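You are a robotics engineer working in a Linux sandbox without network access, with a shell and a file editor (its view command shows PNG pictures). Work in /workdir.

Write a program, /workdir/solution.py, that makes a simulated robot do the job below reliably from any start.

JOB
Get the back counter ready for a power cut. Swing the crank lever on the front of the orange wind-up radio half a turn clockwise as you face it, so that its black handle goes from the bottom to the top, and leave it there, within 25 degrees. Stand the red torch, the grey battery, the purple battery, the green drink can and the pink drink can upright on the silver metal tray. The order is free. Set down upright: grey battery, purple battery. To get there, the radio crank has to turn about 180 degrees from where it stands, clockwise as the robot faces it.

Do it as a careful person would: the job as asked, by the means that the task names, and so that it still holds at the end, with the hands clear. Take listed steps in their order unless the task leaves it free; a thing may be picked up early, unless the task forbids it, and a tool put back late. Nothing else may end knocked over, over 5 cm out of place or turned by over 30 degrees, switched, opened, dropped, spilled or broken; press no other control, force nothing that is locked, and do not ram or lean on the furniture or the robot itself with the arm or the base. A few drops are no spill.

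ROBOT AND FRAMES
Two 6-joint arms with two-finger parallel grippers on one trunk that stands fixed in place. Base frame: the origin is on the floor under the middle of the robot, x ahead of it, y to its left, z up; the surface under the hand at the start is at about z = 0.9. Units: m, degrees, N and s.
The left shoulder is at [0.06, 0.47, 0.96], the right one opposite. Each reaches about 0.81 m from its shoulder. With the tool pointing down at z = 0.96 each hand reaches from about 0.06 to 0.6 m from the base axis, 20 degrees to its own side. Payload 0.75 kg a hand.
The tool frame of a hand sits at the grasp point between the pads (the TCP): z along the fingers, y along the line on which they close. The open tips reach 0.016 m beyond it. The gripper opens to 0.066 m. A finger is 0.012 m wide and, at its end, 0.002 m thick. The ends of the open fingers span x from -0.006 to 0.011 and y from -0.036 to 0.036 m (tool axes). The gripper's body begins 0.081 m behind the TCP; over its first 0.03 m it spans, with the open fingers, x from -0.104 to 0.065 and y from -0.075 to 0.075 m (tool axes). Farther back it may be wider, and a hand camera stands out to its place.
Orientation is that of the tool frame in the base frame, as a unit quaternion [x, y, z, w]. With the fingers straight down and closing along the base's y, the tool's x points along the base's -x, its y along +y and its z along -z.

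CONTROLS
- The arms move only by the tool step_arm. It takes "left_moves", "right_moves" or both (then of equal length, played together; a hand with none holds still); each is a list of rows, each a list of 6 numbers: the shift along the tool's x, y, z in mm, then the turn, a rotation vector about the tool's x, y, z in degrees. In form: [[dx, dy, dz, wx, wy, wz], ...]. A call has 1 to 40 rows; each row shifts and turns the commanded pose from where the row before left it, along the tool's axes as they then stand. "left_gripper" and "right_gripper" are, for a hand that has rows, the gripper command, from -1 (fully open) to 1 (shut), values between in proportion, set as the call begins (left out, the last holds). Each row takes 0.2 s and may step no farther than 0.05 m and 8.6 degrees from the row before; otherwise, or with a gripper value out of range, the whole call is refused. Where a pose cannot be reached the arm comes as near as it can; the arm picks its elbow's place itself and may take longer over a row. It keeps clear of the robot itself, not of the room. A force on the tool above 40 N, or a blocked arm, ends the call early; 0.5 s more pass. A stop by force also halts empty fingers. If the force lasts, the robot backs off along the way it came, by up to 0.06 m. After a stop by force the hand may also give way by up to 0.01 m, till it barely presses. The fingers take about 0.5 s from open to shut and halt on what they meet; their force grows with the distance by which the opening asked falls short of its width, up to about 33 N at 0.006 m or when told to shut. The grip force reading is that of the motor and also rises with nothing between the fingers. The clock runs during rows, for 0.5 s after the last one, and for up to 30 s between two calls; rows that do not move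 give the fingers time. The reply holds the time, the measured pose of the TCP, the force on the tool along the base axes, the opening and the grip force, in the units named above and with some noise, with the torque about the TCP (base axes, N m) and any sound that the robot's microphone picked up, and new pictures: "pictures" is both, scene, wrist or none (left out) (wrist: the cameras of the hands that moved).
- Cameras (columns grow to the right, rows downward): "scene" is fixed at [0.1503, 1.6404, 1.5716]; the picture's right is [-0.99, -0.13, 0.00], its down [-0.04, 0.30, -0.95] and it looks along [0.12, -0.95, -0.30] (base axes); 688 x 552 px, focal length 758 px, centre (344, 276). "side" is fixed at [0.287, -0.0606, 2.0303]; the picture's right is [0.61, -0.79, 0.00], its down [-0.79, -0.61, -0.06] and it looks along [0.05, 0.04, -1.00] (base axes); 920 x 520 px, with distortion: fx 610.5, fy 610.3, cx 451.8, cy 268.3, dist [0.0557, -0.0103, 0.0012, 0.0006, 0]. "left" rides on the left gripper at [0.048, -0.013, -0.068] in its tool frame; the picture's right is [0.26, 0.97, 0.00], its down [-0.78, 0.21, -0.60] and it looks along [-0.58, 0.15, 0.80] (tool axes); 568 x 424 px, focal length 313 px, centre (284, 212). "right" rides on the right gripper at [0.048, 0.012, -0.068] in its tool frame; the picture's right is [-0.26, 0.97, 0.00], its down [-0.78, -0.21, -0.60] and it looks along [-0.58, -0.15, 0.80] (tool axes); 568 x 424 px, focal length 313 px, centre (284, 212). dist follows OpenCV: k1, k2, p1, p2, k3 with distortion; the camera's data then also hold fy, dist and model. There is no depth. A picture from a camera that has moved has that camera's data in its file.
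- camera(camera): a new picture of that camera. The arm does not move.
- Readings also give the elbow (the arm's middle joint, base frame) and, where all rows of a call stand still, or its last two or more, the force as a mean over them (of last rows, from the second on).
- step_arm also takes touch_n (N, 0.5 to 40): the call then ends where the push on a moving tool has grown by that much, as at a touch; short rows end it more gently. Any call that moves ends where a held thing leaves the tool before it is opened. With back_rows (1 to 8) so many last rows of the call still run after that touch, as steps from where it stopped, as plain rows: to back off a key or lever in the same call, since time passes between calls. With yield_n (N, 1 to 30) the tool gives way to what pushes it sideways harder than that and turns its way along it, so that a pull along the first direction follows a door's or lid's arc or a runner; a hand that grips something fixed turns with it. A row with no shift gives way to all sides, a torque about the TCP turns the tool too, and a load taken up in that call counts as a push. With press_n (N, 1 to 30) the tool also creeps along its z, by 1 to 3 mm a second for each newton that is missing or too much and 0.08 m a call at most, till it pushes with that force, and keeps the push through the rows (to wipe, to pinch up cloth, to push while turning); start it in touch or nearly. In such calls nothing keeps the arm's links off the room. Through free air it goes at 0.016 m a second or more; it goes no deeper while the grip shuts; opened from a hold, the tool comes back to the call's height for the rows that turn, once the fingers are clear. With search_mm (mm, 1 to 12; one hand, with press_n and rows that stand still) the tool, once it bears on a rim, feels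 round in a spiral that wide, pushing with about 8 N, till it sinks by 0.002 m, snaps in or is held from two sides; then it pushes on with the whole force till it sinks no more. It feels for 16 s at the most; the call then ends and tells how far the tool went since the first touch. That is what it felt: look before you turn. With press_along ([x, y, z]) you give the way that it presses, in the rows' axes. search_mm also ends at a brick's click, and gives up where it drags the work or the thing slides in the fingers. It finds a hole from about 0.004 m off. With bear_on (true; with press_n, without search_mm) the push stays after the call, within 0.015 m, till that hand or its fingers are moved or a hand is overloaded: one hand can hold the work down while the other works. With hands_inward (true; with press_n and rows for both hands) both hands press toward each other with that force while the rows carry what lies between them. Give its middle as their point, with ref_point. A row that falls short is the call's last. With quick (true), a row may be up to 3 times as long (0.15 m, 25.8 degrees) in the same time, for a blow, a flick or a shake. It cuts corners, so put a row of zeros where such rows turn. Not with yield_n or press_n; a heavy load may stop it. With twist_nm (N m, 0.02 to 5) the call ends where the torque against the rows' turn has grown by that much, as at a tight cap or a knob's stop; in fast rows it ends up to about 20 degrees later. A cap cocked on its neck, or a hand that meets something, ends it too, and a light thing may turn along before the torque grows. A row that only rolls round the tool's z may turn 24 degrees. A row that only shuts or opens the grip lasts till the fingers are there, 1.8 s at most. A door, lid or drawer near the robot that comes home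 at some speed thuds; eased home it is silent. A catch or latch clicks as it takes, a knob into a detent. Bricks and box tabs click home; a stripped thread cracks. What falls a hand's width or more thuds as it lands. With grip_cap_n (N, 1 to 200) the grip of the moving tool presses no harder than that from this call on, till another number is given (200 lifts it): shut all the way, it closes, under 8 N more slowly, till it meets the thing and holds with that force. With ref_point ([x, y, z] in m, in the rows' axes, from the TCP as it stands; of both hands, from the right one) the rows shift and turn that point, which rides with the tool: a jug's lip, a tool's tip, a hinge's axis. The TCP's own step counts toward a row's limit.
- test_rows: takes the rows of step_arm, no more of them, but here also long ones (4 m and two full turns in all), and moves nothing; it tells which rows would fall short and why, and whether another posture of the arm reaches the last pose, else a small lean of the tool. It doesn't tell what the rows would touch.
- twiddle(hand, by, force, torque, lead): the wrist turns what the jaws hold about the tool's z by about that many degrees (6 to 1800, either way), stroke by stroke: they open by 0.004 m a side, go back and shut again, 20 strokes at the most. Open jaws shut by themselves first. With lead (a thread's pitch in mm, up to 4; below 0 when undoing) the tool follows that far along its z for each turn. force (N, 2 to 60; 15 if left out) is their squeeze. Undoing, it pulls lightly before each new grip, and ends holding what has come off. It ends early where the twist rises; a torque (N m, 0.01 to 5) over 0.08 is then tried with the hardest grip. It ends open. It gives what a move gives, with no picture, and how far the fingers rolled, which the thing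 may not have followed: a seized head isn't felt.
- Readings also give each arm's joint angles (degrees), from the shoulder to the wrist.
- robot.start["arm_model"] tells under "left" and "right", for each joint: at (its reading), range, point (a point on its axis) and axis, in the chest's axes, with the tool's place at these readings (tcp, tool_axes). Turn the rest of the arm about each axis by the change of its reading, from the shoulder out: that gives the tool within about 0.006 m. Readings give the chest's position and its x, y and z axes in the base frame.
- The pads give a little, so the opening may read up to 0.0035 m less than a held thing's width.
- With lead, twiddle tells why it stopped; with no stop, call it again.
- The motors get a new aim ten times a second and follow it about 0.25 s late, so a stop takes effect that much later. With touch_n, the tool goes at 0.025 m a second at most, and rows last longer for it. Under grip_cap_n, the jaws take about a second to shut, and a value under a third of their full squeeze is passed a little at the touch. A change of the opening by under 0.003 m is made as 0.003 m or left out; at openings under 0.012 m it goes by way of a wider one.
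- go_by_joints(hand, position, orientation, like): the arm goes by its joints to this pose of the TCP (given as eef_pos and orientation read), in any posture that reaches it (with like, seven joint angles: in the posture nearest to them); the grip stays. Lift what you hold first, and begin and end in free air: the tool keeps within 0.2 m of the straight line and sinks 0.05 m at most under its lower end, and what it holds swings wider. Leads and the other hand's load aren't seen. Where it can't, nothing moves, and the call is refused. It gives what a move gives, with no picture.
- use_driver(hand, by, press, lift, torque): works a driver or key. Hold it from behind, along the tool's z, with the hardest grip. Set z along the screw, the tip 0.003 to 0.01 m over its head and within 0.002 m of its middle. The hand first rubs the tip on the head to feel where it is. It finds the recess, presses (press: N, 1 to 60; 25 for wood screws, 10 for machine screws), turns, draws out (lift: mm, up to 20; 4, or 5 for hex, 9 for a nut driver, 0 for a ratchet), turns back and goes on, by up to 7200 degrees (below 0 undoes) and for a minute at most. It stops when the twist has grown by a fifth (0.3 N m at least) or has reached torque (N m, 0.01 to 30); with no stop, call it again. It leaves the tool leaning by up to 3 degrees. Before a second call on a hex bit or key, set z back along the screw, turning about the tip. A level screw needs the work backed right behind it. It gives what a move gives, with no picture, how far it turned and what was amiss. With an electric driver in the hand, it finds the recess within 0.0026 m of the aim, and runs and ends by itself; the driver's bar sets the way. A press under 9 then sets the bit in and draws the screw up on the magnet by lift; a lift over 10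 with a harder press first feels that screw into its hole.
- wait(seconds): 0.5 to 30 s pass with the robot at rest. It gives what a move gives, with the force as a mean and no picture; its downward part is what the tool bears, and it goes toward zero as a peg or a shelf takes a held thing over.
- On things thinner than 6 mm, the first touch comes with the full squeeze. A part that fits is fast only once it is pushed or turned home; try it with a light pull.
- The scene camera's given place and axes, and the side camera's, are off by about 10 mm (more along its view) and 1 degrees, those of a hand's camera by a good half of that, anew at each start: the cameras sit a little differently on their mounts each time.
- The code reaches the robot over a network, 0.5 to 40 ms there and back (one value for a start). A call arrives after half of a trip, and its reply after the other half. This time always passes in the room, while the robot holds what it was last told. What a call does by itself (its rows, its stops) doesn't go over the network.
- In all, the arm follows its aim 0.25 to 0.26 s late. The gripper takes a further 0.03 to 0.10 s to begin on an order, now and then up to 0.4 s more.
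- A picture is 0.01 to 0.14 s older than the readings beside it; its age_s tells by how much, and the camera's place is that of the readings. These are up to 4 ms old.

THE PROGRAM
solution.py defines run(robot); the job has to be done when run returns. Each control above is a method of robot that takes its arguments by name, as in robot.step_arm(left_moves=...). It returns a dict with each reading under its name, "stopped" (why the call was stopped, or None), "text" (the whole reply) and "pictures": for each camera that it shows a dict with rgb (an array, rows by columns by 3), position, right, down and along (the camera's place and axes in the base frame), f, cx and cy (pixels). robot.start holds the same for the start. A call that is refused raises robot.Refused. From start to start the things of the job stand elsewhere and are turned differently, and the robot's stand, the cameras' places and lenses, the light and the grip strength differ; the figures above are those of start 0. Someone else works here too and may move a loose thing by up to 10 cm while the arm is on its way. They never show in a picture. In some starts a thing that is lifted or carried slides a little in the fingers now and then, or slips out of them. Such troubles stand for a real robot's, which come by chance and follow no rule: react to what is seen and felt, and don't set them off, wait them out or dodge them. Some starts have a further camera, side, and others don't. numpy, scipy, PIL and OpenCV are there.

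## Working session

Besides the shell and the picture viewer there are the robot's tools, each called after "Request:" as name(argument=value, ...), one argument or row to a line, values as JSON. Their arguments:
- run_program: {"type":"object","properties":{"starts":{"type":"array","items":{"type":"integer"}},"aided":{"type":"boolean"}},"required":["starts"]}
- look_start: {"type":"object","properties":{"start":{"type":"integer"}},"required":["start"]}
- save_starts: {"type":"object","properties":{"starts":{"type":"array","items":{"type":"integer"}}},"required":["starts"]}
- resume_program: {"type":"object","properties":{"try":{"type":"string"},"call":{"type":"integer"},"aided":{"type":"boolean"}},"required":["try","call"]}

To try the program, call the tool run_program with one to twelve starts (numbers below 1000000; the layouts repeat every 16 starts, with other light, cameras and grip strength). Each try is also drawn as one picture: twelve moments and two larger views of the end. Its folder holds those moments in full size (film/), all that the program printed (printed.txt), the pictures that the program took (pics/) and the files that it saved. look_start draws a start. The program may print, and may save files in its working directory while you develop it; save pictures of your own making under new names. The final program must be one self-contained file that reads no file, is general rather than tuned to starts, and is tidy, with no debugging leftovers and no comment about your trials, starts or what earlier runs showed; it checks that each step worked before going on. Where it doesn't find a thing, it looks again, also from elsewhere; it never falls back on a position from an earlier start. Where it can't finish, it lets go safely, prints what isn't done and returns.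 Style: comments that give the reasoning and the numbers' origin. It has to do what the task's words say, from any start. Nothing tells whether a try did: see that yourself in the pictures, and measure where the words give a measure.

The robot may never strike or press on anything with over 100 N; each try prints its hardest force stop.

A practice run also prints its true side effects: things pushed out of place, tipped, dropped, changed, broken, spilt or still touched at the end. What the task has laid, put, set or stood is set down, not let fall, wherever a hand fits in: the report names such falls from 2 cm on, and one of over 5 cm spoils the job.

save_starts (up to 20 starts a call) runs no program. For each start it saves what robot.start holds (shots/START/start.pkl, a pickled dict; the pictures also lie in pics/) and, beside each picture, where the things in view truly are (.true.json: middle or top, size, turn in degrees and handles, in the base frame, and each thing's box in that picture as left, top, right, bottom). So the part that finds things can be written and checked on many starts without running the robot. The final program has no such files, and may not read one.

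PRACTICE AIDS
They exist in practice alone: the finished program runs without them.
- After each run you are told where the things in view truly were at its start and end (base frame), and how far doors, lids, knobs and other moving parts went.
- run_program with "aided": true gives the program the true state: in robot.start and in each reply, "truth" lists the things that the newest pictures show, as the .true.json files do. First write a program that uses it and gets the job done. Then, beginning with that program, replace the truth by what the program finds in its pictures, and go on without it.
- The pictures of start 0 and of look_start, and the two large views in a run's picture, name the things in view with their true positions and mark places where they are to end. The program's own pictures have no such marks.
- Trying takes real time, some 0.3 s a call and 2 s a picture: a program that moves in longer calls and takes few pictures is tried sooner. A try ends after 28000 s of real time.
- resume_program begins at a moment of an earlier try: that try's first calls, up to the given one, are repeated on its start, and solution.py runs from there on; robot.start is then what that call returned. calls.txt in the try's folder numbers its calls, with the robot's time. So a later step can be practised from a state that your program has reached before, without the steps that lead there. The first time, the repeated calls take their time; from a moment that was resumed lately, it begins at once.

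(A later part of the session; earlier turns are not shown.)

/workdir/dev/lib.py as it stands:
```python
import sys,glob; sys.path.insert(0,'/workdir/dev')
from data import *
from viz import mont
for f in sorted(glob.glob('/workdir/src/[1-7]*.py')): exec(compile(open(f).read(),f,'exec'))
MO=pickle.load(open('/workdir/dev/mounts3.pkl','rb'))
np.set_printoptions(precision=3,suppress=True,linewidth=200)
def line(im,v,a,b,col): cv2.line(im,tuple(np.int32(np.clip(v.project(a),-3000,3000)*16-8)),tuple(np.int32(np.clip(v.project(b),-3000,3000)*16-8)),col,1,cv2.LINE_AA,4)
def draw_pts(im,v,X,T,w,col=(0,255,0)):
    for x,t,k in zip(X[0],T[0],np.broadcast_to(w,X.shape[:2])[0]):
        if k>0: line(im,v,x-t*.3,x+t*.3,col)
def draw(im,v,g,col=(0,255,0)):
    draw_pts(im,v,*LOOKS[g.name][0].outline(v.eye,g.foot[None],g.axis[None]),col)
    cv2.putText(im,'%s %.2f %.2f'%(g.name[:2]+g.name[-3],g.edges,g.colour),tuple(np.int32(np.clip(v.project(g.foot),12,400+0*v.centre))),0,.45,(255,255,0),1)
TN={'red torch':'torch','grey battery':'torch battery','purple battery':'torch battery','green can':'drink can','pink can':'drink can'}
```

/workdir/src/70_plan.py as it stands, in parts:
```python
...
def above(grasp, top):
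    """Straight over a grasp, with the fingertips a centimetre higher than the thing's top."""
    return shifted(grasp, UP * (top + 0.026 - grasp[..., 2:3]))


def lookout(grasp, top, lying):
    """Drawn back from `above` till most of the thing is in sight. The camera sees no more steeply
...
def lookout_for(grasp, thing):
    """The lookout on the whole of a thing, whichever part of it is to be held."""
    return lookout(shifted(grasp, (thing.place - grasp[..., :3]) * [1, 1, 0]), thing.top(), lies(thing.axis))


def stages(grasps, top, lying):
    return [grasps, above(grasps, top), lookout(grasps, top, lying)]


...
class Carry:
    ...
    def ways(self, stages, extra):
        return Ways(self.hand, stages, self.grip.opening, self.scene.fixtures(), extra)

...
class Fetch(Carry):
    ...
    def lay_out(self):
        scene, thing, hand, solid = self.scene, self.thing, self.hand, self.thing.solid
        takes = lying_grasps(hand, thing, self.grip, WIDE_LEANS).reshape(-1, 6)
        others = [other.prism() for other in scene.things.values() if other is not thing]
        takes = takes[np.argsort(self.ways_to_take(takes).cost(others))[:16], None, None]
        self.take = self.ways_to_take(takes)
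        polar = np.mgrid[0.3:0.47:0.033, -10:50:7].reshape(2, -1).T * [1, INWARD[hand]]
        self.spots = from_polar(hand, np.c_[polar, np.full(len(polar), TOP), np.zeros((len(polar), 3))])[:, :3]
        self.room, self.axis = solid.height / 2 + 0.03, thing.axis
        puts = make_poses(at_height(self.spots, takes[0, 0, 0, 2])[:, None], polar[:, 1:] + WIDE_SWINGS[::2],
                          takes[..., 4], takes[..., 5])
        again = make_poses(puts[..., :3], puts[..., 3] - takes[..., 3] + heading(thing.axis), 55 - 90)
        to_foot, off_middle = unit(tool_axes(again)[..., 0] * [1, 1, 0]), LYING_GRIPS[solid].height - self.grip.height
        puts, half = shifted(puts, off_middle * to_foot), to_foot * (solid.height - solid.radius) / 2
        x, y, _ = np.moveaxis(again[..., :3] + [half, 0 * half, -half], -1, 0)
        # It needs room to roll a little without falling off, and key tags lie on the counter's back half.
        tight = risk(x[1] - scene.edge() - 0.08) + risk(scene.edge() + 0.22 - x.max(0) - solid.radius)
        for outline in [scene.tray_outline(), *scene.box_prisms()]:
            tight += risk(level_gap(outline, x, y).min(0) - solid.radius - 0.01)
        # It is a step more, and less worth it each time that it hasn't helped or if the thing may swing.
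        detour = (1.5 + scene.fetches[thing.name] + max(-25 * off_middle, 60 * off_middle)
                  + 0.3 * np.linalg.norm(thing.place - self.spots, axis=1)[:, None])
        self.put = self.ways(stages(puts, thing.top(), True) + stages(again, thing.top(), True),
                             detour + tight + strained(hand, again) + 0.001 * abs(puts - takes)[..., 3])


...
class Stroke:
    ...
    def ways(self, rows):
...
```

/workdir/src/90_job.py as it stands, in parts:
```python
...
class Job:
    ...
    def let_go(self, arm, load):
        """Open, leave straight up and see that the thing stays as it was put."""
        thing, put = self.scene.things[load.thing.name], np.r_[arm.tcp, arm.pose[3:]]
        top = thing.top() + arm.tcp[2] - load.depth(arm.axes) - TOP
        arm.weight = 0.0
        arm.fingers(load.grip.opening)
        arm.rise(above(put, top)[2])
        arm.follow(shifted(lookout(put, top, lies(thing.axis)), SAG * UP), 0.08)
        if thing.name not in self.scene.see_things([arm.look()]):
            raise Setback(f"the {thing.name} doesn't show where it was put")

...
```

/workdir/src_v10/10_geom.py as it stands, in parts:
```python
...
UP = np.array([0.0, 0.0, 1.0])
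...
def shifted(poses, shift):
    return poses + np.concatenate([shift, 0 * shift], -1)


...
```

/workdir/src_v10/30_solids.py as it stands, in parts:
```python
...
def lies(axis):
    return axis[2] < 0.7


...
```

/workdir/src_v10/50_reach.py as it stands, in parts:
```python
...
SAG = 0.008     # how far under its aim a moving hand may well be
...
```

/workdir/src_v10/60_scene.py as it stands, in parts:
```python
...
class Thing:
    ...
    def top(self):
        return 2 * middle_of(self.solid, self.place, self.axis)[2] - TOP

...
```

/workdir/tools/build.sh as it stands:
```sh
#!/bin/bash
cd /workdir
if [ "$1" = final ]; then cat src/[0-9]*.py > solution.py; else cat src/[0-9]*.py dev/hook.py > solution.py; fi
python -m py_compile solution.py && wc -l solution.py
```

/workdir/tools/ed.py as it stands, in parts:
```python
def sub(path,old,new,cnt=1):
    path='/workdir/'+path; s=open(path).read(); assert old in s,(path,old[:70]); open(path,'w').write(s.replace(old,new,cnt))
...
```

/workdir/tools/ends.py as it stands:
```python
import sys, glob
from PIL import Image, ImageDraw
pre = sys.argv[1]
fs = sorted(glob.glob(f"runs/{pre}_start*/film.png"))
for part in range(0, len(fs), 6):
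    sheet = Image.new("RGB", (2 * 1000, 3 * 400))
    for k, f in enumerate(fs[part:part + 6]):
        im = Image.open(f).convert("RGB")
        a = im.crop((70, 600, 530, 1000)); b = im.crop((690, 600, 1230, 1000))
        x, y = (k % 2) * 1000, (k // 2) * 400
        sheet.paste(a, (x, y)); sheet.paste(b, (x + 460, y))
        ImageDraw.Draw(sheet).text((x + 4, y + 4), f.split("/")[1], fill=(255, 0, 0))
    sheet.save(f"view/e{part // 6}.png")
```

```bash
cd /workdir && export OMP_NUM_THREADS=1 OPENBLAS_NUM_THREADS=1 && PYTHONPATH=tools python - <<'EOF'
from ed import *
p='src/70_plan.py'
sub(p,'''        puts, half = shifted(puts, off_middle * to_foot), to_foot * (solid.height - solid.radius) / 2
''','''        holds, half = shifted(puts, off_middle * to_foot), to_foot * (solid.height - solid.radius) / 2
''')
sub(p,'np.moveaxis(again[..., :3] + [half','np.moveaxis(puts[..., :3] + [half')
sub(p,'''        self.put = self.ways(stages(puts, thing.top(), True) + stages(again, thing.top(), True),
''','''        top = thing.top()
        self.put = self.ways([holds, above(holds, top), lookout(puts, top, True), *stages(again, top, True)],
''')
p='src/90_job.py'
sub(p,'shifted(lookout(put, top, lies(thing.axis)), SAG * UP)','shifted(lookout_for(put, thing), (top - thing.top() + SAG) * UP)')
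EOF
sed -n '/^class Fetch/,/^def crank_poses/p' src/70_plan.py; awk 'length>120 {print FILENAME": "FNR}' src/*.py; cd dev; timeout 540 python s2.py 56 200 | grep -E "FAIL|h32|h137|^ok" | cut -c1-170
```

```text
class Fetch(Carry):
    """A thing that lies far out with its top away from the robot, or close to something, can't be
    taken from that end. It is first laid down again, nearer to a shoulder and turned, in such a way
    that all of it rests on the bare counter and that the grasp for standing it up is then free."""

    def lay_out(self):
        scene, thing, hand, solid = self.scene, self.thing, self.hand, self.thing.solid
        takes = lying_grasps(hand, thing, self.grip, WIDE_LEANS).reshape(-1, 6)
        others = [other.prism() for other in scene.things.values() if other is not thing]
        takes = takes[np.argsort(self.ways_to_take(takes).cost(others))[:16], None, None]
        self.take = self.ways_to_take(takes)
        polar = np.mgrid[0.3:0.47:0.033, -10:50:7].reshape(2, -1).T * [1, INWARD[hand]]
        self.spots = from_polar(hand, np.c_[polar, np.full(len(polar), TOP), np.zeros((len(polar), 3))])[:, :3]
        self.room, self.axis = solid.height / 2 + 0.03, thing.axis
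        puts = make_poses(at_height(self.spots, takes[0, 0, 0, 2])[:, None], polar[:, 1:] + WIDE_SWINGS[::2],
                          takes[..., 4], takes[..., 5])
        again = make_poses(puts[..., :3], puts[..., 3] - takes[..., 3] + heading(thing.axis), 55 - 90)
        to_foot, off_middle = unit(tool_axes(again)[..., 0] * [1, 1, 0]), LYING_GRIPS[solid].height - self.grip.height
        holds, half = shifted(puts, off_middle * to_foot), to_foot * (solid.height - solid.radius) / 2
        x, y, _ = np.moveaxis(puts[..., :3] + [half, 0 * half, -half], -1, 0)
        # It needs room to roll a little without falling off, and key tags lie on the counter's back half.
        tight = risk(x[1] - scene.edge() - 0.08) + risk(scene.edge() + 0.22 - x.max(0) - solid.radius)
        for outline in [scene.tray_outline(), *scene.box_prisms()]:
            tight += risk(level_gap(outline, x, y).min(0) - solid.radius - 0.01)
        # It is a step more, and less worth it each time that it hasn't helped or if the thing may swing.
        detour = (1.5 + scene.fetches[thing.name] + max(-25 * off_middle, 60 * off_middle)
                  + 0.3 * np.linalg.norm(thing.place - self.spots, axis=1)[:, None])
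        top = thing.top()
        self.put = self.ways([holds, above(holds, top), lookout(puts, top, True), *stages(again, top, True)],
                             detour + tight + strained(hand, again) + 0.001 * abs(puts - takes)[..., 3])


def crank_poses(handle, angle, azimuth, lean, skew):
 56 L10 [ 0.394 -0.426] -126 g 0: . . Fr 5.3 L60 h137 >[ 0.343 -0.301] -115 g54 Cr 0.6 L62 h72  8s
120 L10 [ 0.393 -0.417] -103 g 2: . . . Fr 4.6 L105 h32 >[ 0.406 -0.338] -125 g32 Cr 1.4 L55 h72  10s
```

```bash
cd /workdir/dev && export OMP_NUM_THREADS=1 OPENBLAS_NUM_THREADS=1 && timeout 500 python p2.py > /tmp/p2a.txt; grep -A1 -E "^[0-9]" /tmp/p2a.txt | grep -v '^--' | paste - - | cut -c1-175
```

```text
1 [ 0.74 -0.16] right [14105.1      0.86] 2.0s	    c 0.46 az  14> 30 lean 47>52 skew    0>  -8 len 0.555>0.554 sh  0 lift   0 spare 29 slant 0.24 gap rim  23 fix   9 things  3
2 [ 0.74 -0.16] right [15147.83     0.55] 1.9s	    c 0.20 az  14> 30 lean 47>53 skew    4>  -2 len 0.553>0.552 sh  0 lift   0 spare 30 slant 0.18 gap rim  32 fix  23 things  8
3 [0.69 0.09] left [   1.23 1155.46] 1.9s	    c 0.69 az -13>  6 lean 47>52 skew    1> -16 len 0.554>0.554 sh  5 lift   1 spare 29 slant 0.27 gap rim  39 fix   8 things  64
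5 [ 0.69 -0.11] right [70.37  0.55] 2.0s	    c 0.24 az  15> 33 lean 44>49 skew    3>  -5 len 0.546>0.547 sh  0 lift   2 spare 33 slant 0.21 gap rim  14 fix  23 things 102
6 [0.69 0.09] left [   0.82 1766.9 ] 1.9s	    c 0.33 az -18>  1 lean 45>48 skew  -16> -28 len 0.553>0.553 sh  6 lift   6 spare 30 slant 0.21 gap rim  23 fix  22 things  65
7 [0.74 0.14] left [    1.34 95489.65] 1.9s	    c 0.78 az -16>  5 lean 48>54 skew   -2> -14 len 0.558>0.557 sh  7 lift   0 spare 27 slant 0.27 gap rim   6 fix  27 things 149
8 [0.74 0.14] left [    1.21 95214.59] 2.0s	    c 0.60 az -24>  0 lean 48>51 skew  -23> -28 len 0.556>0.556 sh  8 lift   7 spare 29 slant 0.22 gap rim  17 fix  19 things  20
9 [0.69 0.04] left [ 1.78 17.51] 2.0s	    c 1.06 az -21> -2 lean 51>54 skew   -2> -17 len 0.565>0.565 sh  6 lift   6 spare 23 slant 0.35 gap rim   7 fix  24 things  90
10 [0.69 0.09] left [   0.92 1109.09] 2.1s	    c 0.42 az -15>  3 lean 47>51 skew   -9> -19 len 0.551>0.551 sh  5 lift   4 spare 31 slant 0.27 gap rim  27 fix  12 things  55
11 [ 0.74 -0.06] right [84.44  4.54] 2.0s	    c 1.94 az  21> 29 lean 56>64 skew    9> -13 len 0.581>0.581 sh  5 lift -11 spare 13 slant 0.27 gap rim  13 fix   2 things  78
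12 [0.69 0.14] left [   0.56 6535.04] 2.0s	    c 0.18 az  -5> 11 lean 44>47 skew  -13> -20 len 0.541>0.543 sh  3 lift   5 spare 36 slant 0.20 gap rim  58 fix  23 things 103
13 [0.74 0.09] left [   2.25 5567.62] 2.0s	    c 1.40 az -21> -3 lean 53>54 skew   -2> -20 len 0.570>0.570 sh  7 lift  12 spare 20 slant 0.34 gap rim   7 fix   8 things 100
14 [0.69 0.14] left [   0.96 6520.55] 2.0s	    c 0.52 az -11>  7 lean 44>48 skew   -9> -21 len 0.533>0.534 sh  3 lift   4 spare 41 slant 0.22 gap rim   8 fix  25 things 170
15 [ 0.74 -0.16] right [14028.39     0.81] 2.0s	    c 0.39 az  15> 31 lean 46>52 skew    4>  -7 len 0.554>0.553 sh  0 lift  -1 spare 29 slant 0.20 gap rim  24 fix  10 things  
16 [0.69 0.09] left [   1.13 1118.55] 2.0s	    c 0.62 az -18>  2 lean 46>51 skew   -5> -21 len 0.550>0.550 sh  6 lift   3 spare 32 slant 0.26 gap rim   8 fix  27 things  49
20 [0.69 0.14] left [   0.92 6583.12] 1.9s	    c 0.46 az  -9>  8 lean 44>48 skew   -9> -21 len 0.535>0.535 sh  3 lift   4 spare 41 slant 0.21 gap rim   8 fix  25 things 172
```

```bash
cd /workdir && cp -r src src_v11 && bash tools/build.sh final && md5sum solution.py && python -m pyflakes solution.py 2>/dev/null; grep -n -i -E "open\(|pickle|truth|debug|trial|start [0-9]|earlier run" solution.py
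```

```text
1987 solution.py
c44fc77170badb2d4bc5b2720429db1f  solution.py
```

Request:
run_program(
  starts=[2000,2001,2002,2003,2004,2005,2006,2007,2008,2009,2010,2011],
)

```text
start 2000: the program ran to its end; ended at 535 s after 247 calls; force stops 0; side effects: none; picture: runs/044_start2000/film.png
truly, at the start (base frame, m): radio crank middle [0.657, 0.09, 0.961], turned to 0.0 degrees (shut 0.0, open 360.0); torch battery middle [0.308, -0.386, 0.93], turned -103.0 degrees; baking tray middle [0.475, 0.037, 0.909], turned 82.0 degrees; torch middle [0.38, -0.243, 0.975], turned 52.0 degrees; torch battery middle [0.503, -0.314, 0.93], turned 45.0 degrees; drink can middle [0.364, 0.408, 0.967], turned 133.0 degrees; drink can middle [0.368, 0.303, 0.967], turned -91.0 degrees; pod key middle [0.565, 0.309, 0.904], turned -72.0 degrees; wind-up radio power switch middle [0.67, 0.2, 1.035], turned to 0.0 degrees (shut 0.0, open 90.0); pod key middle [0.565, 0.366, 0.904], turned -78.0 degrees
truly, at the end (base frame, m): radio crank middle [0.657, 0.088, 1.008], turned to 184.8 degrees (shut 0.0, open 360.0); torch battery middle [0.392, -0.082, 0.934], turned -85.0 degrees; baking tray middle [0.475, 0.037, 0.909], turned 82.0 degrees; torch middle [0.435, 0.007, 0.979], turned 69.0 degrees; torch battery middle [0.493, -0.098, 0.934], turned 106.0 degrees; drink can middle [0.416, 0.135, 0.971], turned 102.0 degrees; drink can middle [0.515, 0.092, 0.971], turned -157.0 degrees
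truly, parts that move: radio crank turns from 0 (shut) to 360 (open) degrees: 0 at the start, -0.4 to 184.8 on the way, 184.8 at the end; wind-up radio power switch turns from 0 (shut) to 90 (open) degrees: 0 at the start, 0 to 0 on the way, 0 at the end
The purple battery has slid 21 mm in the fingers.
Done: the crank is at the top and the things are on the tray.

start 2001: the program ran to its end; ended at 568 s after 255 calls; force stops 0; side effects: none; picture: runs/044_start2001/film.png
truly, at the start (base frame, m): radio crank middle [0.707, -0.16, 0.961], turned to 0.0 degrees (shut 0.0, open 360.0); torch battery middle [0.499, -0.315, 0.93], turned 85.0 degrees; baking tray middle [0.462, -0.105, 0.909], turned 3.0 degrees; torch middle [0.362, -0.361, 0.975], turned 51.0 degrees; torch battery middle [0.56, -0.293, 0.93], turned -6.0 degrees; drink can middle [0.393, 0.206, 0.967], turned -157.0 degrees; drink can middle [0.559, 0.103, 0.967], turned -95.0 degrees; pod key middle [0.615, 0.237, 0.904], turned -72.0 degrees; pod key middle [0.616, 0.293, 0.904], turned -78.0 degrees; wind-up radio power switch middle [0.72, -0.05, 1.035], turned to 0.0 degrees (shut 0.0, open 90.0)
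truly, at the end (base frame, m): radio crank middle [0.707, -0.163, 1.008], turned to 187.0 degrees (shut 0.0, open 360.0); torch battery middle [0.375, -0.18, 0.934], turned 136.0 degrees; baking tray middle [0.462, -0.105, 0.909], turned 3.0 degrees; torch middle [0.462, -0.108, 0.979], turned 74.0 degrees; torch battery middle [0.562, -0.169, 0.934], turned 20.0 degrees; drink can middle [0.364, -0.074, 0.971], turned 166.0 degrees; drink can middle [0.548, -0.033, 0.971], turned -89.0 degrees
truly, parts that move: radio crank turns from 0 (shut) to 360 (open) degrees: 0 at the start, 0 to 187 on the way, 187 at the end; wind-up radio power switch turns from 0 (shut) to 90 (open) degrees: 0 at the start, 0 to 0 on the way, 0 at the end; pod key cabinet door turns from 0 (shut) to 105 (open) degrees: 0 at the start, 0 to 0 on the way, 0 at the end
Done: the crank is at the top and the things are on the tray.

start 2002: the program ran to its end; ended at 529 s after 244 calls; force stops 0; side effects: none; picture: runs/044_start2002/film.png
truly, at the start (base frame, m): radio crank middle [0.707, -0.16, 0.961], turned to 0.0 degrees (shut 0.0, open 360.0); torch battery middle [0.519, -0.614, 0.93], turned -22.0 degrees; baking tray middle [0.408, -0.135, 0.909], turned -87.0 degrees; torch middle [0.41, -0.465, 0.975], turned -179.0 degrees; torch battery middle [0.596, -0.366, 0.93], turned -98.0 degrees; drink can middle [0.389, 0.263, 0.967], turned 38.0 degrees; drink can middle [0.363, 0.148, 0.967], turned 133.0 degrees; pod key middle [0.586, 0.3, 0.904], turned -90.0 degrees; pod key middle [0.586, 0.243, 0.904], turned -84.0 degrees
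truly, at the end (base frame, m): radio crank middle [0.707, -0.162, 1.009], turned to 183.8 degrees (shut 0.0, open 360.0); torch battery middle [0.384, -0.261, 0.934], turned 89.0 degrees; baking tray middle [0.408, -0.135, 0.909], turned -87.0 degrees; torch middle [0.38, -0.137, 0.979], turned -134.0 degrees; torch battery middle [0.48, -0.23, 0.934], turned -48.0 degrees; drink can middle [0.333, -0.009, 0.971], turned 10.0 degrees; drink can middle [0.434, -0.042, 0.971], turned 82.0 degrees
truly, parts that move: radio crank turns from 0 (shut) to 360 (open) degrees: 0 at the start, 0 to 183.8 on the way, 183.8 at the end; wind-up radio power switch turns from 0 (shut) to 90 (open) degrees: 0 at the start, 0 to 0 on the way, 0 at the end
The red torch has slid 21 mm in the fingers.
The grey battery has slid 4 mm in the fingers.
Done: the crank is at the top and the things are on the tray.

start 2003: the program ran to its end; ended at 549 s after 253 calls; force stops 0; side effects: none; picture: runs/044_start2003/film.png
truly, at the start (base frame, m): radio crank middle [0.657, 0.09, 0.961], turned to 0.0 degrees (shut 0.0, open 360.0); torch battery middle [0.412, -0.322, 0.93], turned 139.0 degrees; baking tray middle [0.458, 0.031, 0.909], turned 15.0 degrees; torch middle [0.35, -0.215, 0.975], turned -152.0 degrees; torch battery middle [0.571, -0.219, 0.93], turned -39.0 degrees; drink can middle [0.386, 0.47, 0.967], turned -135.0 degrees; drink can middle [0.451, 0.289, 0.967], turned 16.0 degrees; pod key middle [0.533, 0.38, 0.904], turned -72.0 degrees; wind-up radio power switch middle [0.67, 0.2, 1.035], turned to 0.0 degrees (shut 0.0, open 90.0)
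truly, at the end (base frame, m): radio crank middle [0.657, 0.088, 1.008], turned to 185.0 degrees (shut 0.0, open 360.0); torch battery middle [0.384, -0.056, 0.934], turned -145.0 degrees; baking tray middle [0.458, 0.031, 0.909], turned 15.0 degrees; torch middle [0.462, -0.001, 0.979], turned -144.0 degrees; torch battery middle [0.357, 0.038, 0.934], turned -19.0 degrees; drink can middle [0.435, 0.093, 0.971], turned 180.0 degrees; drink can middle [0.536, 0.088, 0.971], turned -12.0 degrees
truly, parts that move: radio crank turns from 0 (shut) to 360 (open) degrees: 0 at the start, -0.7 to 185 on the way, 185 at the end; wind-up radio power switch turns from 0 (shut) to 90 (open) degrees: 0 at the start, 0 to 0 on the way, 0 at the end
Done: the crank is at the top and the things are on the tray.

start 2004: the program ran to its end; ended at 544 s after 238 calls; force stops 0; side effects: none; picture: runs/044_start2004/film.png
truly, at the start (base frame, m): radio crank middle [0.657, 0.14, 0.961], turned to 0.0 degrees (shut 0.0, open 360.0); torch battery middle [0.341, -0.252, 0.93], turned -22.0 degrees; baking tray middle [0.479, 0.142, 0.909], turned 102.0 degrees; torch middle [0.402, -0.143, 0.975], turned 105.0 degrees; torch battery middle [0.511, -0.242, 0.93], turned -160.0 degrees; drink can middle [0.344, 0.523, 0.967], turned -59.0 degrees; drink can middle [0.433, 0.468, 0.967], turned -3.0 degrees; wind-up radio power switch middle [0.67, 0.25, 1.035], turned to 0.0 degrees (shut 0.0, open 90.0); pod key middle [0.599, 0.43, 0.904], turned -72.0 degrees; pod key middle [0.6, 0.486, 0.904], turned -78.0 degrees; pod key middle [0.6, 0.543, 0.904], turned -84.0 degrees
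truly, at the end (base frame, m): radio crank middle [0.657, 0.139, 1.009], turned to 182.0 degrees (shut 0.0, open 360.0); torch battery middle [0.413, 0.092, 0.934], turned 30.0 degrees; baking tray middle [0.479, 0.142, 0.909], turned 102.0 degrees; torch middle [0.52, 0.056, 0.979], turned 81.0 degrees; torch battery middle [0.438, 0.005, 0.934], turned -119.0 degrees; drink can middle [0.497, 0.184, 0.971], turned -87.0 degrees; drink can middle [0.419, 0.23, 0.971], turned -40.0 degrees
truly, parts that move: radio crank turns from 0 (shut) to 360 (open) degrees: 0 at the start, -0.2 to 182 on the way, 182 at the end; wind-up radio power switch turns from 0 (shut) to 90 (open) degrees: 0 at the start, 0 to 0 on the way, 0 at the end
Done: the crank is at the top and the things are on the tray.

start 2005: the program ran to its end; ended at 540 s after 253 calls; force stops 0; side effects: none; picture: runs/044_start2005/film.png
truly, at the start (base frame, m): radio crank middle [0.657, -0.11, 0.961], turned to 0.0 degrees (shut 0.0, open 360.0); torch battery middle [0.504, -0.434, 0.93], turned 68.0 degrees; baking tray middle [0.443, -0.106, 0.909], turned -68.0 degrees; torch middle [0.416, -0.398, 0.975], turned -16.0 degrees; torch battery middle [0.688, -0.394, 0.93], turned -2.0 degrees; drink can middle [0.445, 0.176, 0.967], turned -4.0 degrees; drink can middle [0.482, 0.272, 0.967], turned -169.0 degrees; wind-up radio power switch middle [0.67, 0.0, 1.035], turned to 0.0 degrees (shut 0.0, open 90.0); pod key middle [0.674, 0.18, 0.904], turned -72.0 degrees
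truly, at the end (base frame, m): radio crank middle [0.657, -0.113, 1.008], turned to 186.5 degrees (shut 0.0, open 360.0); torch battery middle [0.392, -0.215, 0.934], turned 71.0 degrees; baking tray middle [0.443, -0.106, 0.909], turned -68.0 degrees; torch middle [0.459, -0.098, 0.979], turned 15.0 degrees; torch battery middle [0.486, -0.189, 0.934], turned 68.0 degrees; drink can middle [0.356, -0.062, 0.971], turned -76.0 degrees; drink can middle [0.445, -0.001, 0.971], turned 149.0 degrees
truly, parts that move: radio crank turns from 0 (shut) to 360 (open) degrees: 0 at the start, 0 to 186.5 on the way, 186.5 at the end; wind-up radio power switch turns from 0 (shut) to 90 (open) degrees: 0 at the start, 0 to 0 on the way, 0 at the end; petty cash box lid turns from 0 (shut) to 105 (open) degrees: -0 at the start, -0 to -0 on the way, -0 at the end; pod key cabinet door turns from 0 (shut) to 105 (open) degrees: 0 at the start, 0 to 0 on the way, 0 at the end
Done: the crank is at the top and the things are on the tray.

start 2006: the program ran to its end; ended at 528 s after 240 calls; force stops 0; side effects: none; picture: runs/044_start2006/film.png
truly, at the start (base frame, m): radio crank middle [0.657, 0.09, 0.961], turned to 0.0 degrees (shut 0.0, open 360.0); torch battery middle [0.436, -0.276, 0.93], turned 2.0 degrees; baking tray middle [0.387, 0.072, 0.909], turned -77.0 degrees; torch middle [0.285, -0.231, 0.975], turned 58.0 degrees; torch battery middle [0.562, -0.21, 0.93], turned -134.0 degrees; drink can middle [0.324, 0.351, 0.967], turned -179.0 degrees; drink can middle [0.375, 0.442, 0.967], turned 24.0 degrees; pod key middle [0.535, 0.38, 0.904], turned -72.0 degrees; wind-up radio power switch middle [0.67, 0.2, 1.035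], turned to 0.0 degrees (shut 0.0, open 90.0); pod key middle [0.536, 0.436, 0.904], turned -78.0 degrees; pod key middle [0.536, 0.493, 0.904], turned -84.0 degrees
truly, at the end (base frame, m): radio crank middle [0.657, 0.089, 1.009], turned to 182.7 degrees (shut 0.0, open 360.0); torch battery middle [0.315, 0.056, 0.934], turned -2.0 degrees; baking tray middle [0.387, 0.072, 0.909], turned -77.0 degrees; torch middle [0.376, -0.028, 0.979], turned 67.0 degrees; torch battery middle [0.481, -0.029, 0.934], turned -114.0 degrees; drink can middle [0.415, 0.088, 0.971], turned 124.0 degrees; drink can middle [0.328, 0.16, 0.971], turned -22.0 degrees
truly, parts that move: radio crank turns from 0 (shut) to 360 (open) degrees: 0 at the start, -0.4 to 182.7 on the way, 182.7 at the end; wind-up radio power switch turns from 0 (shut) to 90 (open) degrees: 0 at the start, 0 to 0 on the way, 0 at the end
Done: the crank is at the top and the things are on the tray.

start 2007: the program ran to its end; ended at 547 s after 259 calls; force stops 1, the hardest at 40 N; side effects: none; picture: runs/044_start2007/film.png
truly, at the start (base frame, m): radio crank middle [0.707, 0.14, 0.961], turned to 0.0 degrees (shut 0.0, open 360.0); torch battery middle [0.442, -0.279, 0.93], turned 131.0 degrees; baking tray middle [0.554, 0.101, 0.909], turned 91.0 degrees; torch middle [0.354, -0.107, 0.975], turned -111.0 degrees; torch battery middle [0.554, -0.133, 0.93], turned -88.0 degrees; drink can middle [0.572, 0.522, 0.967], turned -87.0 degrees; drink can middle [0.551, 0.427, 0.967], turned -86.0 degrees; wind-up radio power switch middle [0.72, 0.25, 1.035], turned to 0.0 degrees (shut 0.0, open 90.0)
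truly, at the end (base frame, m): radio crank middle [0.707, 0.139, 1.009], turned to 182.2 degrees (shut 0.0, open 360.0); torch battery middle [0.484, -0.006, 0.934], turned 166.0 degrees; baking tray middle [0.554, 0.101, 0.909], turned 91.0 degrees; torch middle [0.485, 0.089, 0.979], turned -59.0 degrees; torch battery middle [0.586, 0.002, 0.934], turned -66.0 degrees; drink can middle [0.502, 0.216, 0.971], turned -123.0 degrees; drink can middle [0.567, 0.128, 0.971], turned -149.0 degrees
truly, parts that move: radio crank turns from 0 (shut) to 360 (open) degrees: 0 at the start, 0 to 182.2 on the way, 182.2 at the end; wind-up radio power switch turns from 0 (shut) to 90 (open) degrees: 0 at the start, 0 to 0 on the way, 0 at the end; pod key cabinet door turns from 0 (shut) to 105 (open) degrees: 0 at the start, 0 to 0 on the way, 0 at the end; petty cash box lid turns from 0 (shut) to 105 (open) degrees: -0 at the start, -0 to -0 on the way, -0 at the end
The pink can has slid 25 mm in the fingers.
Done: the crank is at the top and the things are on the tray.

start 2008: the program ran to its end; ended at 605 s after 255 calls; force stops 0; side effects: none; picture: runs/044_start2008/film.png
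truly, at the start (base frame, m): radio crank middle [0.707, 0.14, 0.961], turned to 0.0 degrees (shut 0.0, open 360.0); torch battery middle [0.504, -0.3, 0.93], turned 107.0 degrees; baking tray middle [0.484, -0.008, 0.909], turned -5.0 degrees; torch middle [0.334, -0.369, 0.975], turned 44.0 degrees; torch battery middle [0.467, -0.229, 0.93], turned -177.0 degrees; drink can middle [0.331, 0.406, 0.967], turned 176.0 degrees; drink can middle [0.42, 0.23, 0.967], turned 32.0 degrees; pod key middle [0.615, 0.324, 0.904], turned -72.0 degrees
truly, at the end (base frame, m): radio crank middle [0.707, 0.138, 1.009], turned to 183.7 degrees (shut 0.0, open 360.0); torch battery middle [0.565, -0.073, 0.934], turned -160.0 degrees; baking tray middle [0.484, -0.008, 0.909], turned -5.0 degrees; torch middle [0.472, -0.071, 0.979], turned 67.0 degrees; torch battery middle [0.377, -0.061, 0.934], turned -96.0 degrees; drink can middle [0.385, 0.033, 0.971], turned 137.0 degrees; drink can middle [0.505, 0.024, 0.971], turned 2.0 degrees
truly, parts that move: radio crank turns from 0 (shut) to 360 (open) degrees: 0 at the start, 0 to 183.7 on the way, 183.7 at the end; wind-up radio power switch turns from 0 (shut) to 90 (open) degrees: 0 at the start, 0 to 0 on the way, 0 at the end
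The green can has slid 6 mm in the fingers.
Done: the crank is at the top and the things are on the tray.

start 2009: the program ran to its end; ended at 556 s after 249 calls; force stops 0; side effects: none; picture: runs/044_start2009/film.png
truly, at the start (base frame, m): radio crank middle [0.657, 0.04, 0.961], turned to 0.0 degrees (shut 0.0, open 360.0); torch battery middle [0.464, -0.27, 0.93], turned -125.0 degrees; baking tray middle [0.453, -0.009, 0.909], turned 162.0 degrees; torch middle [0.442, -0.361, 0.975], turned 6.0 degrees; torch battery middle [0.54, -0.308, 0.93], turned 175.0 degrees; drink can middle [0.35, 0.389, 0.967], turned 136.0 degrees; drink can middle [0.479, 0.392, 0.967], turned 96.0 degrees; wind-up radio power switch middle [0.67, 0.15, 1.035], turned to 0.0 degrees (shut 0.0, open 90.0); pod key middle [0.612, 0.33, 0.904], turned -72.0 degrees
truly, at the end (base frame, m): radio crank middle [0.657, 0.039, 1.009], turned to 183.4 degrees (shut 0.0, open 360.0); torch battery middle [0.562, -0.041, 0.934], turned -150.0 degrees; baking tray middle [0.453, -0.009, 0.909], turned 162.0 degrees; torch middle [0.347, -0.015, 0.979], turned 48.0 degrees; torch battery middle [0.485, -0.084, 0.934], turned -147.0 degrees; drink can middle [0.483, 0.023, 0.971], turned 59.0 degrees; drink can middle [0.372, 0.09, 0.971], turned 40.0 degrees
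truly, parts that move: radio crank turns from 0 (shut) to 360 (open) degrees: 0 at the start, -0.2 to 183.4 on the way, 183.4 at the end; wind-up radio power switch turns from 0 (shut) to 90 (open) degrees: 0 at the start, 0 to 0 on the way, 0 at the end; pod key cabinet door turns from 0 (shut) to 105 (open) degrees: 0 at the start, 0 to 0 on the way, 0 at the end
Done: the crank is at the top and the things are on the tray.

start 2010: the program ran to its end; ended at 572 s after 249 calls; force stops 0; side effects: none; picture: runs/044_start2010/film.png
truly, at the start (base frame, m): radio crank middle [0.657, 0.09, 0.961], turned to 0.0 degrees (shut 0.0, open 360.0); torch battery middle [0.333, -0.348, 0.93], turned 74.0 degrees; baking tray middle [0.506, -0.01, 0.909], turned -107.0 degrees; torch middle [0.409, -0.344, 0.975], turned 66.0 degrees; torch battery middle [0.479, -0.378, 0.93], turned -158.0 degrees; drink can middle [0.314, 0.366, 0.967], turned -167.0 degrees; drink can middle [0.452, 0.281, 0.967], turned -90.0 degrees; pod key middle [0.565, 0.284, 0.904], turned -72.0 degrees; pod key middle [0.566, 0.34, 0.904], turned -78.0 degrees; wind-up radio power switch middle [0.67, 0.2, 1.035], turned to 0.0 degrees (shut 0.0, open 90.0); pod key middle [0.566, 0.397, 0.904], turned -84.0 degrees
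truly, at the end (base frame, m): radio crank middle [0.657, 0.089, 1.009], turned to 182.0 degrees (shut 0.0, open 360.0); torch battery middle [0.407, -0.101, 0.934], turned 95.0 degrees; baking tray middle [0.506, -0.01, 0.909], turned -107.0 degrees; torch middle [0.444, -0.027, 0.979], turned 79.0 degrees; torch battery middle [0.501, -0.13, 0.934], turned -47.0 degrees; drink can middle [0.502, 0.096, 0.971], turned 161.0 degrees; drink can middle [0.504, -0.009, 0.971], turned -156.0 degrees
truly, parts that move: radio crank turns from 0 (shut) to 360 (open) degrees: 0 at the start, -0.7 to 182 on the way, 182 at the end; wind-up radio power switch turns from 0 (shut) to 90 (open) degrees: 0 at the start, 0 to 0 on the way, 0 at the end
The red torch has slid 8 mm in the fingers.
Done: the crank is at the top and the things are on the tray.

start 2011: the program ran to its end; ended at 597 s after 265 calls; force stops 1, the hardest at 40 N; side effects: none; picture: runs/044_start2011/film.png
truly, at the start (base frame, m): radio crank middle [0.707, -0.06, 0.961], turned to 0.0 degrees (shut 0.0, open 360.0); torch battery middle [0.504, -0.425, 0.93], turned -14.0 degrees; baking tray middle [0.481, -0.014, 0.909], turned 8.0 degrees; torch middle [0.474, -0.337, 0.975], turned -178.0 degrees; torch battery middle [0.547, -0.265, 0.93], turned -126.0 degrees; drink can middle [0.361, 0.348, 0.967], turned 121.0 degrees; drink can middle [0.393, 0.243, 0.967], turned 161.0 degrees; pod key middle [0.615, 0.265, 0.904], turned -72.0 degrees; wind-up radio power switch middle [0.72, 0.05, 1.035], turned to 0.0 degrees (shut 0.0, open 90.0); pod key middle [0.616, 0.321, 0.904], turned -78.0 degrees
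truly, at the end (base frame, m): radio crank middle [0.707, -0.061, 1.009], turned to 183.2 degrees (shut 0.0, open 360.0); torch battery middle [0.454, -0.083, 0.934], turned 71.0 degrees; baking tray middle [0.471, -0.02, 0.909], turned 6.0 degrees; torch middle [0.348, -0.028, 0.979], turned -140.0 degrees; torch battery middle [0.543, -0.063, 0.934], turned -65.0 degrees; drink can middle [0.438, 0.023, 0.971], turned 107.0 degrees; drink can middle [0.558, 0.039, 0.971], turned 108.0 degrees
truly, parts that move: radio crank turns from 0 (shut) to 360 (open) degrees: 0 at the start, -0.1 to 183.2 on the way, 183.2 at the end; wind-up radio power switch turns from 0 (shut) to 90 (open) degrees: 0 at the start, 0 to 0 on the way, 0 at the end
The grey battery has slid 25 mm in the fingers.
Done: the crank is at the top and the things are on the tray.
```

```bash
cd /workdir && md5sum solution.py && wc -l solution.py && python tools/ends.py 044 && ls view && for n in 2007 2011; do grep -n -i "joints\|force" runs/044_start$n/calls.txt | head; done
```

```text
c44fc77170badb2d4bc5b2720429db1f  solution.py
1987 solution.py
a.png
b.png
c.png
e0.png
e1.png
fit1.png
fit10.png
fit11.png
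fit12.png
fit13.png
fit14.png
fit15.png
fit16.png
fit2.png
fit20.png
fit3.png
fit5.png
fit6.png
fit7.png
fit8.png
fit9.png
p117.png
p119.png
sc_a.png
sc_b.png
sc_c.png
side.png
37:37 113.6 s go_by_joints
30:30 102.0 s go_by_joints
```

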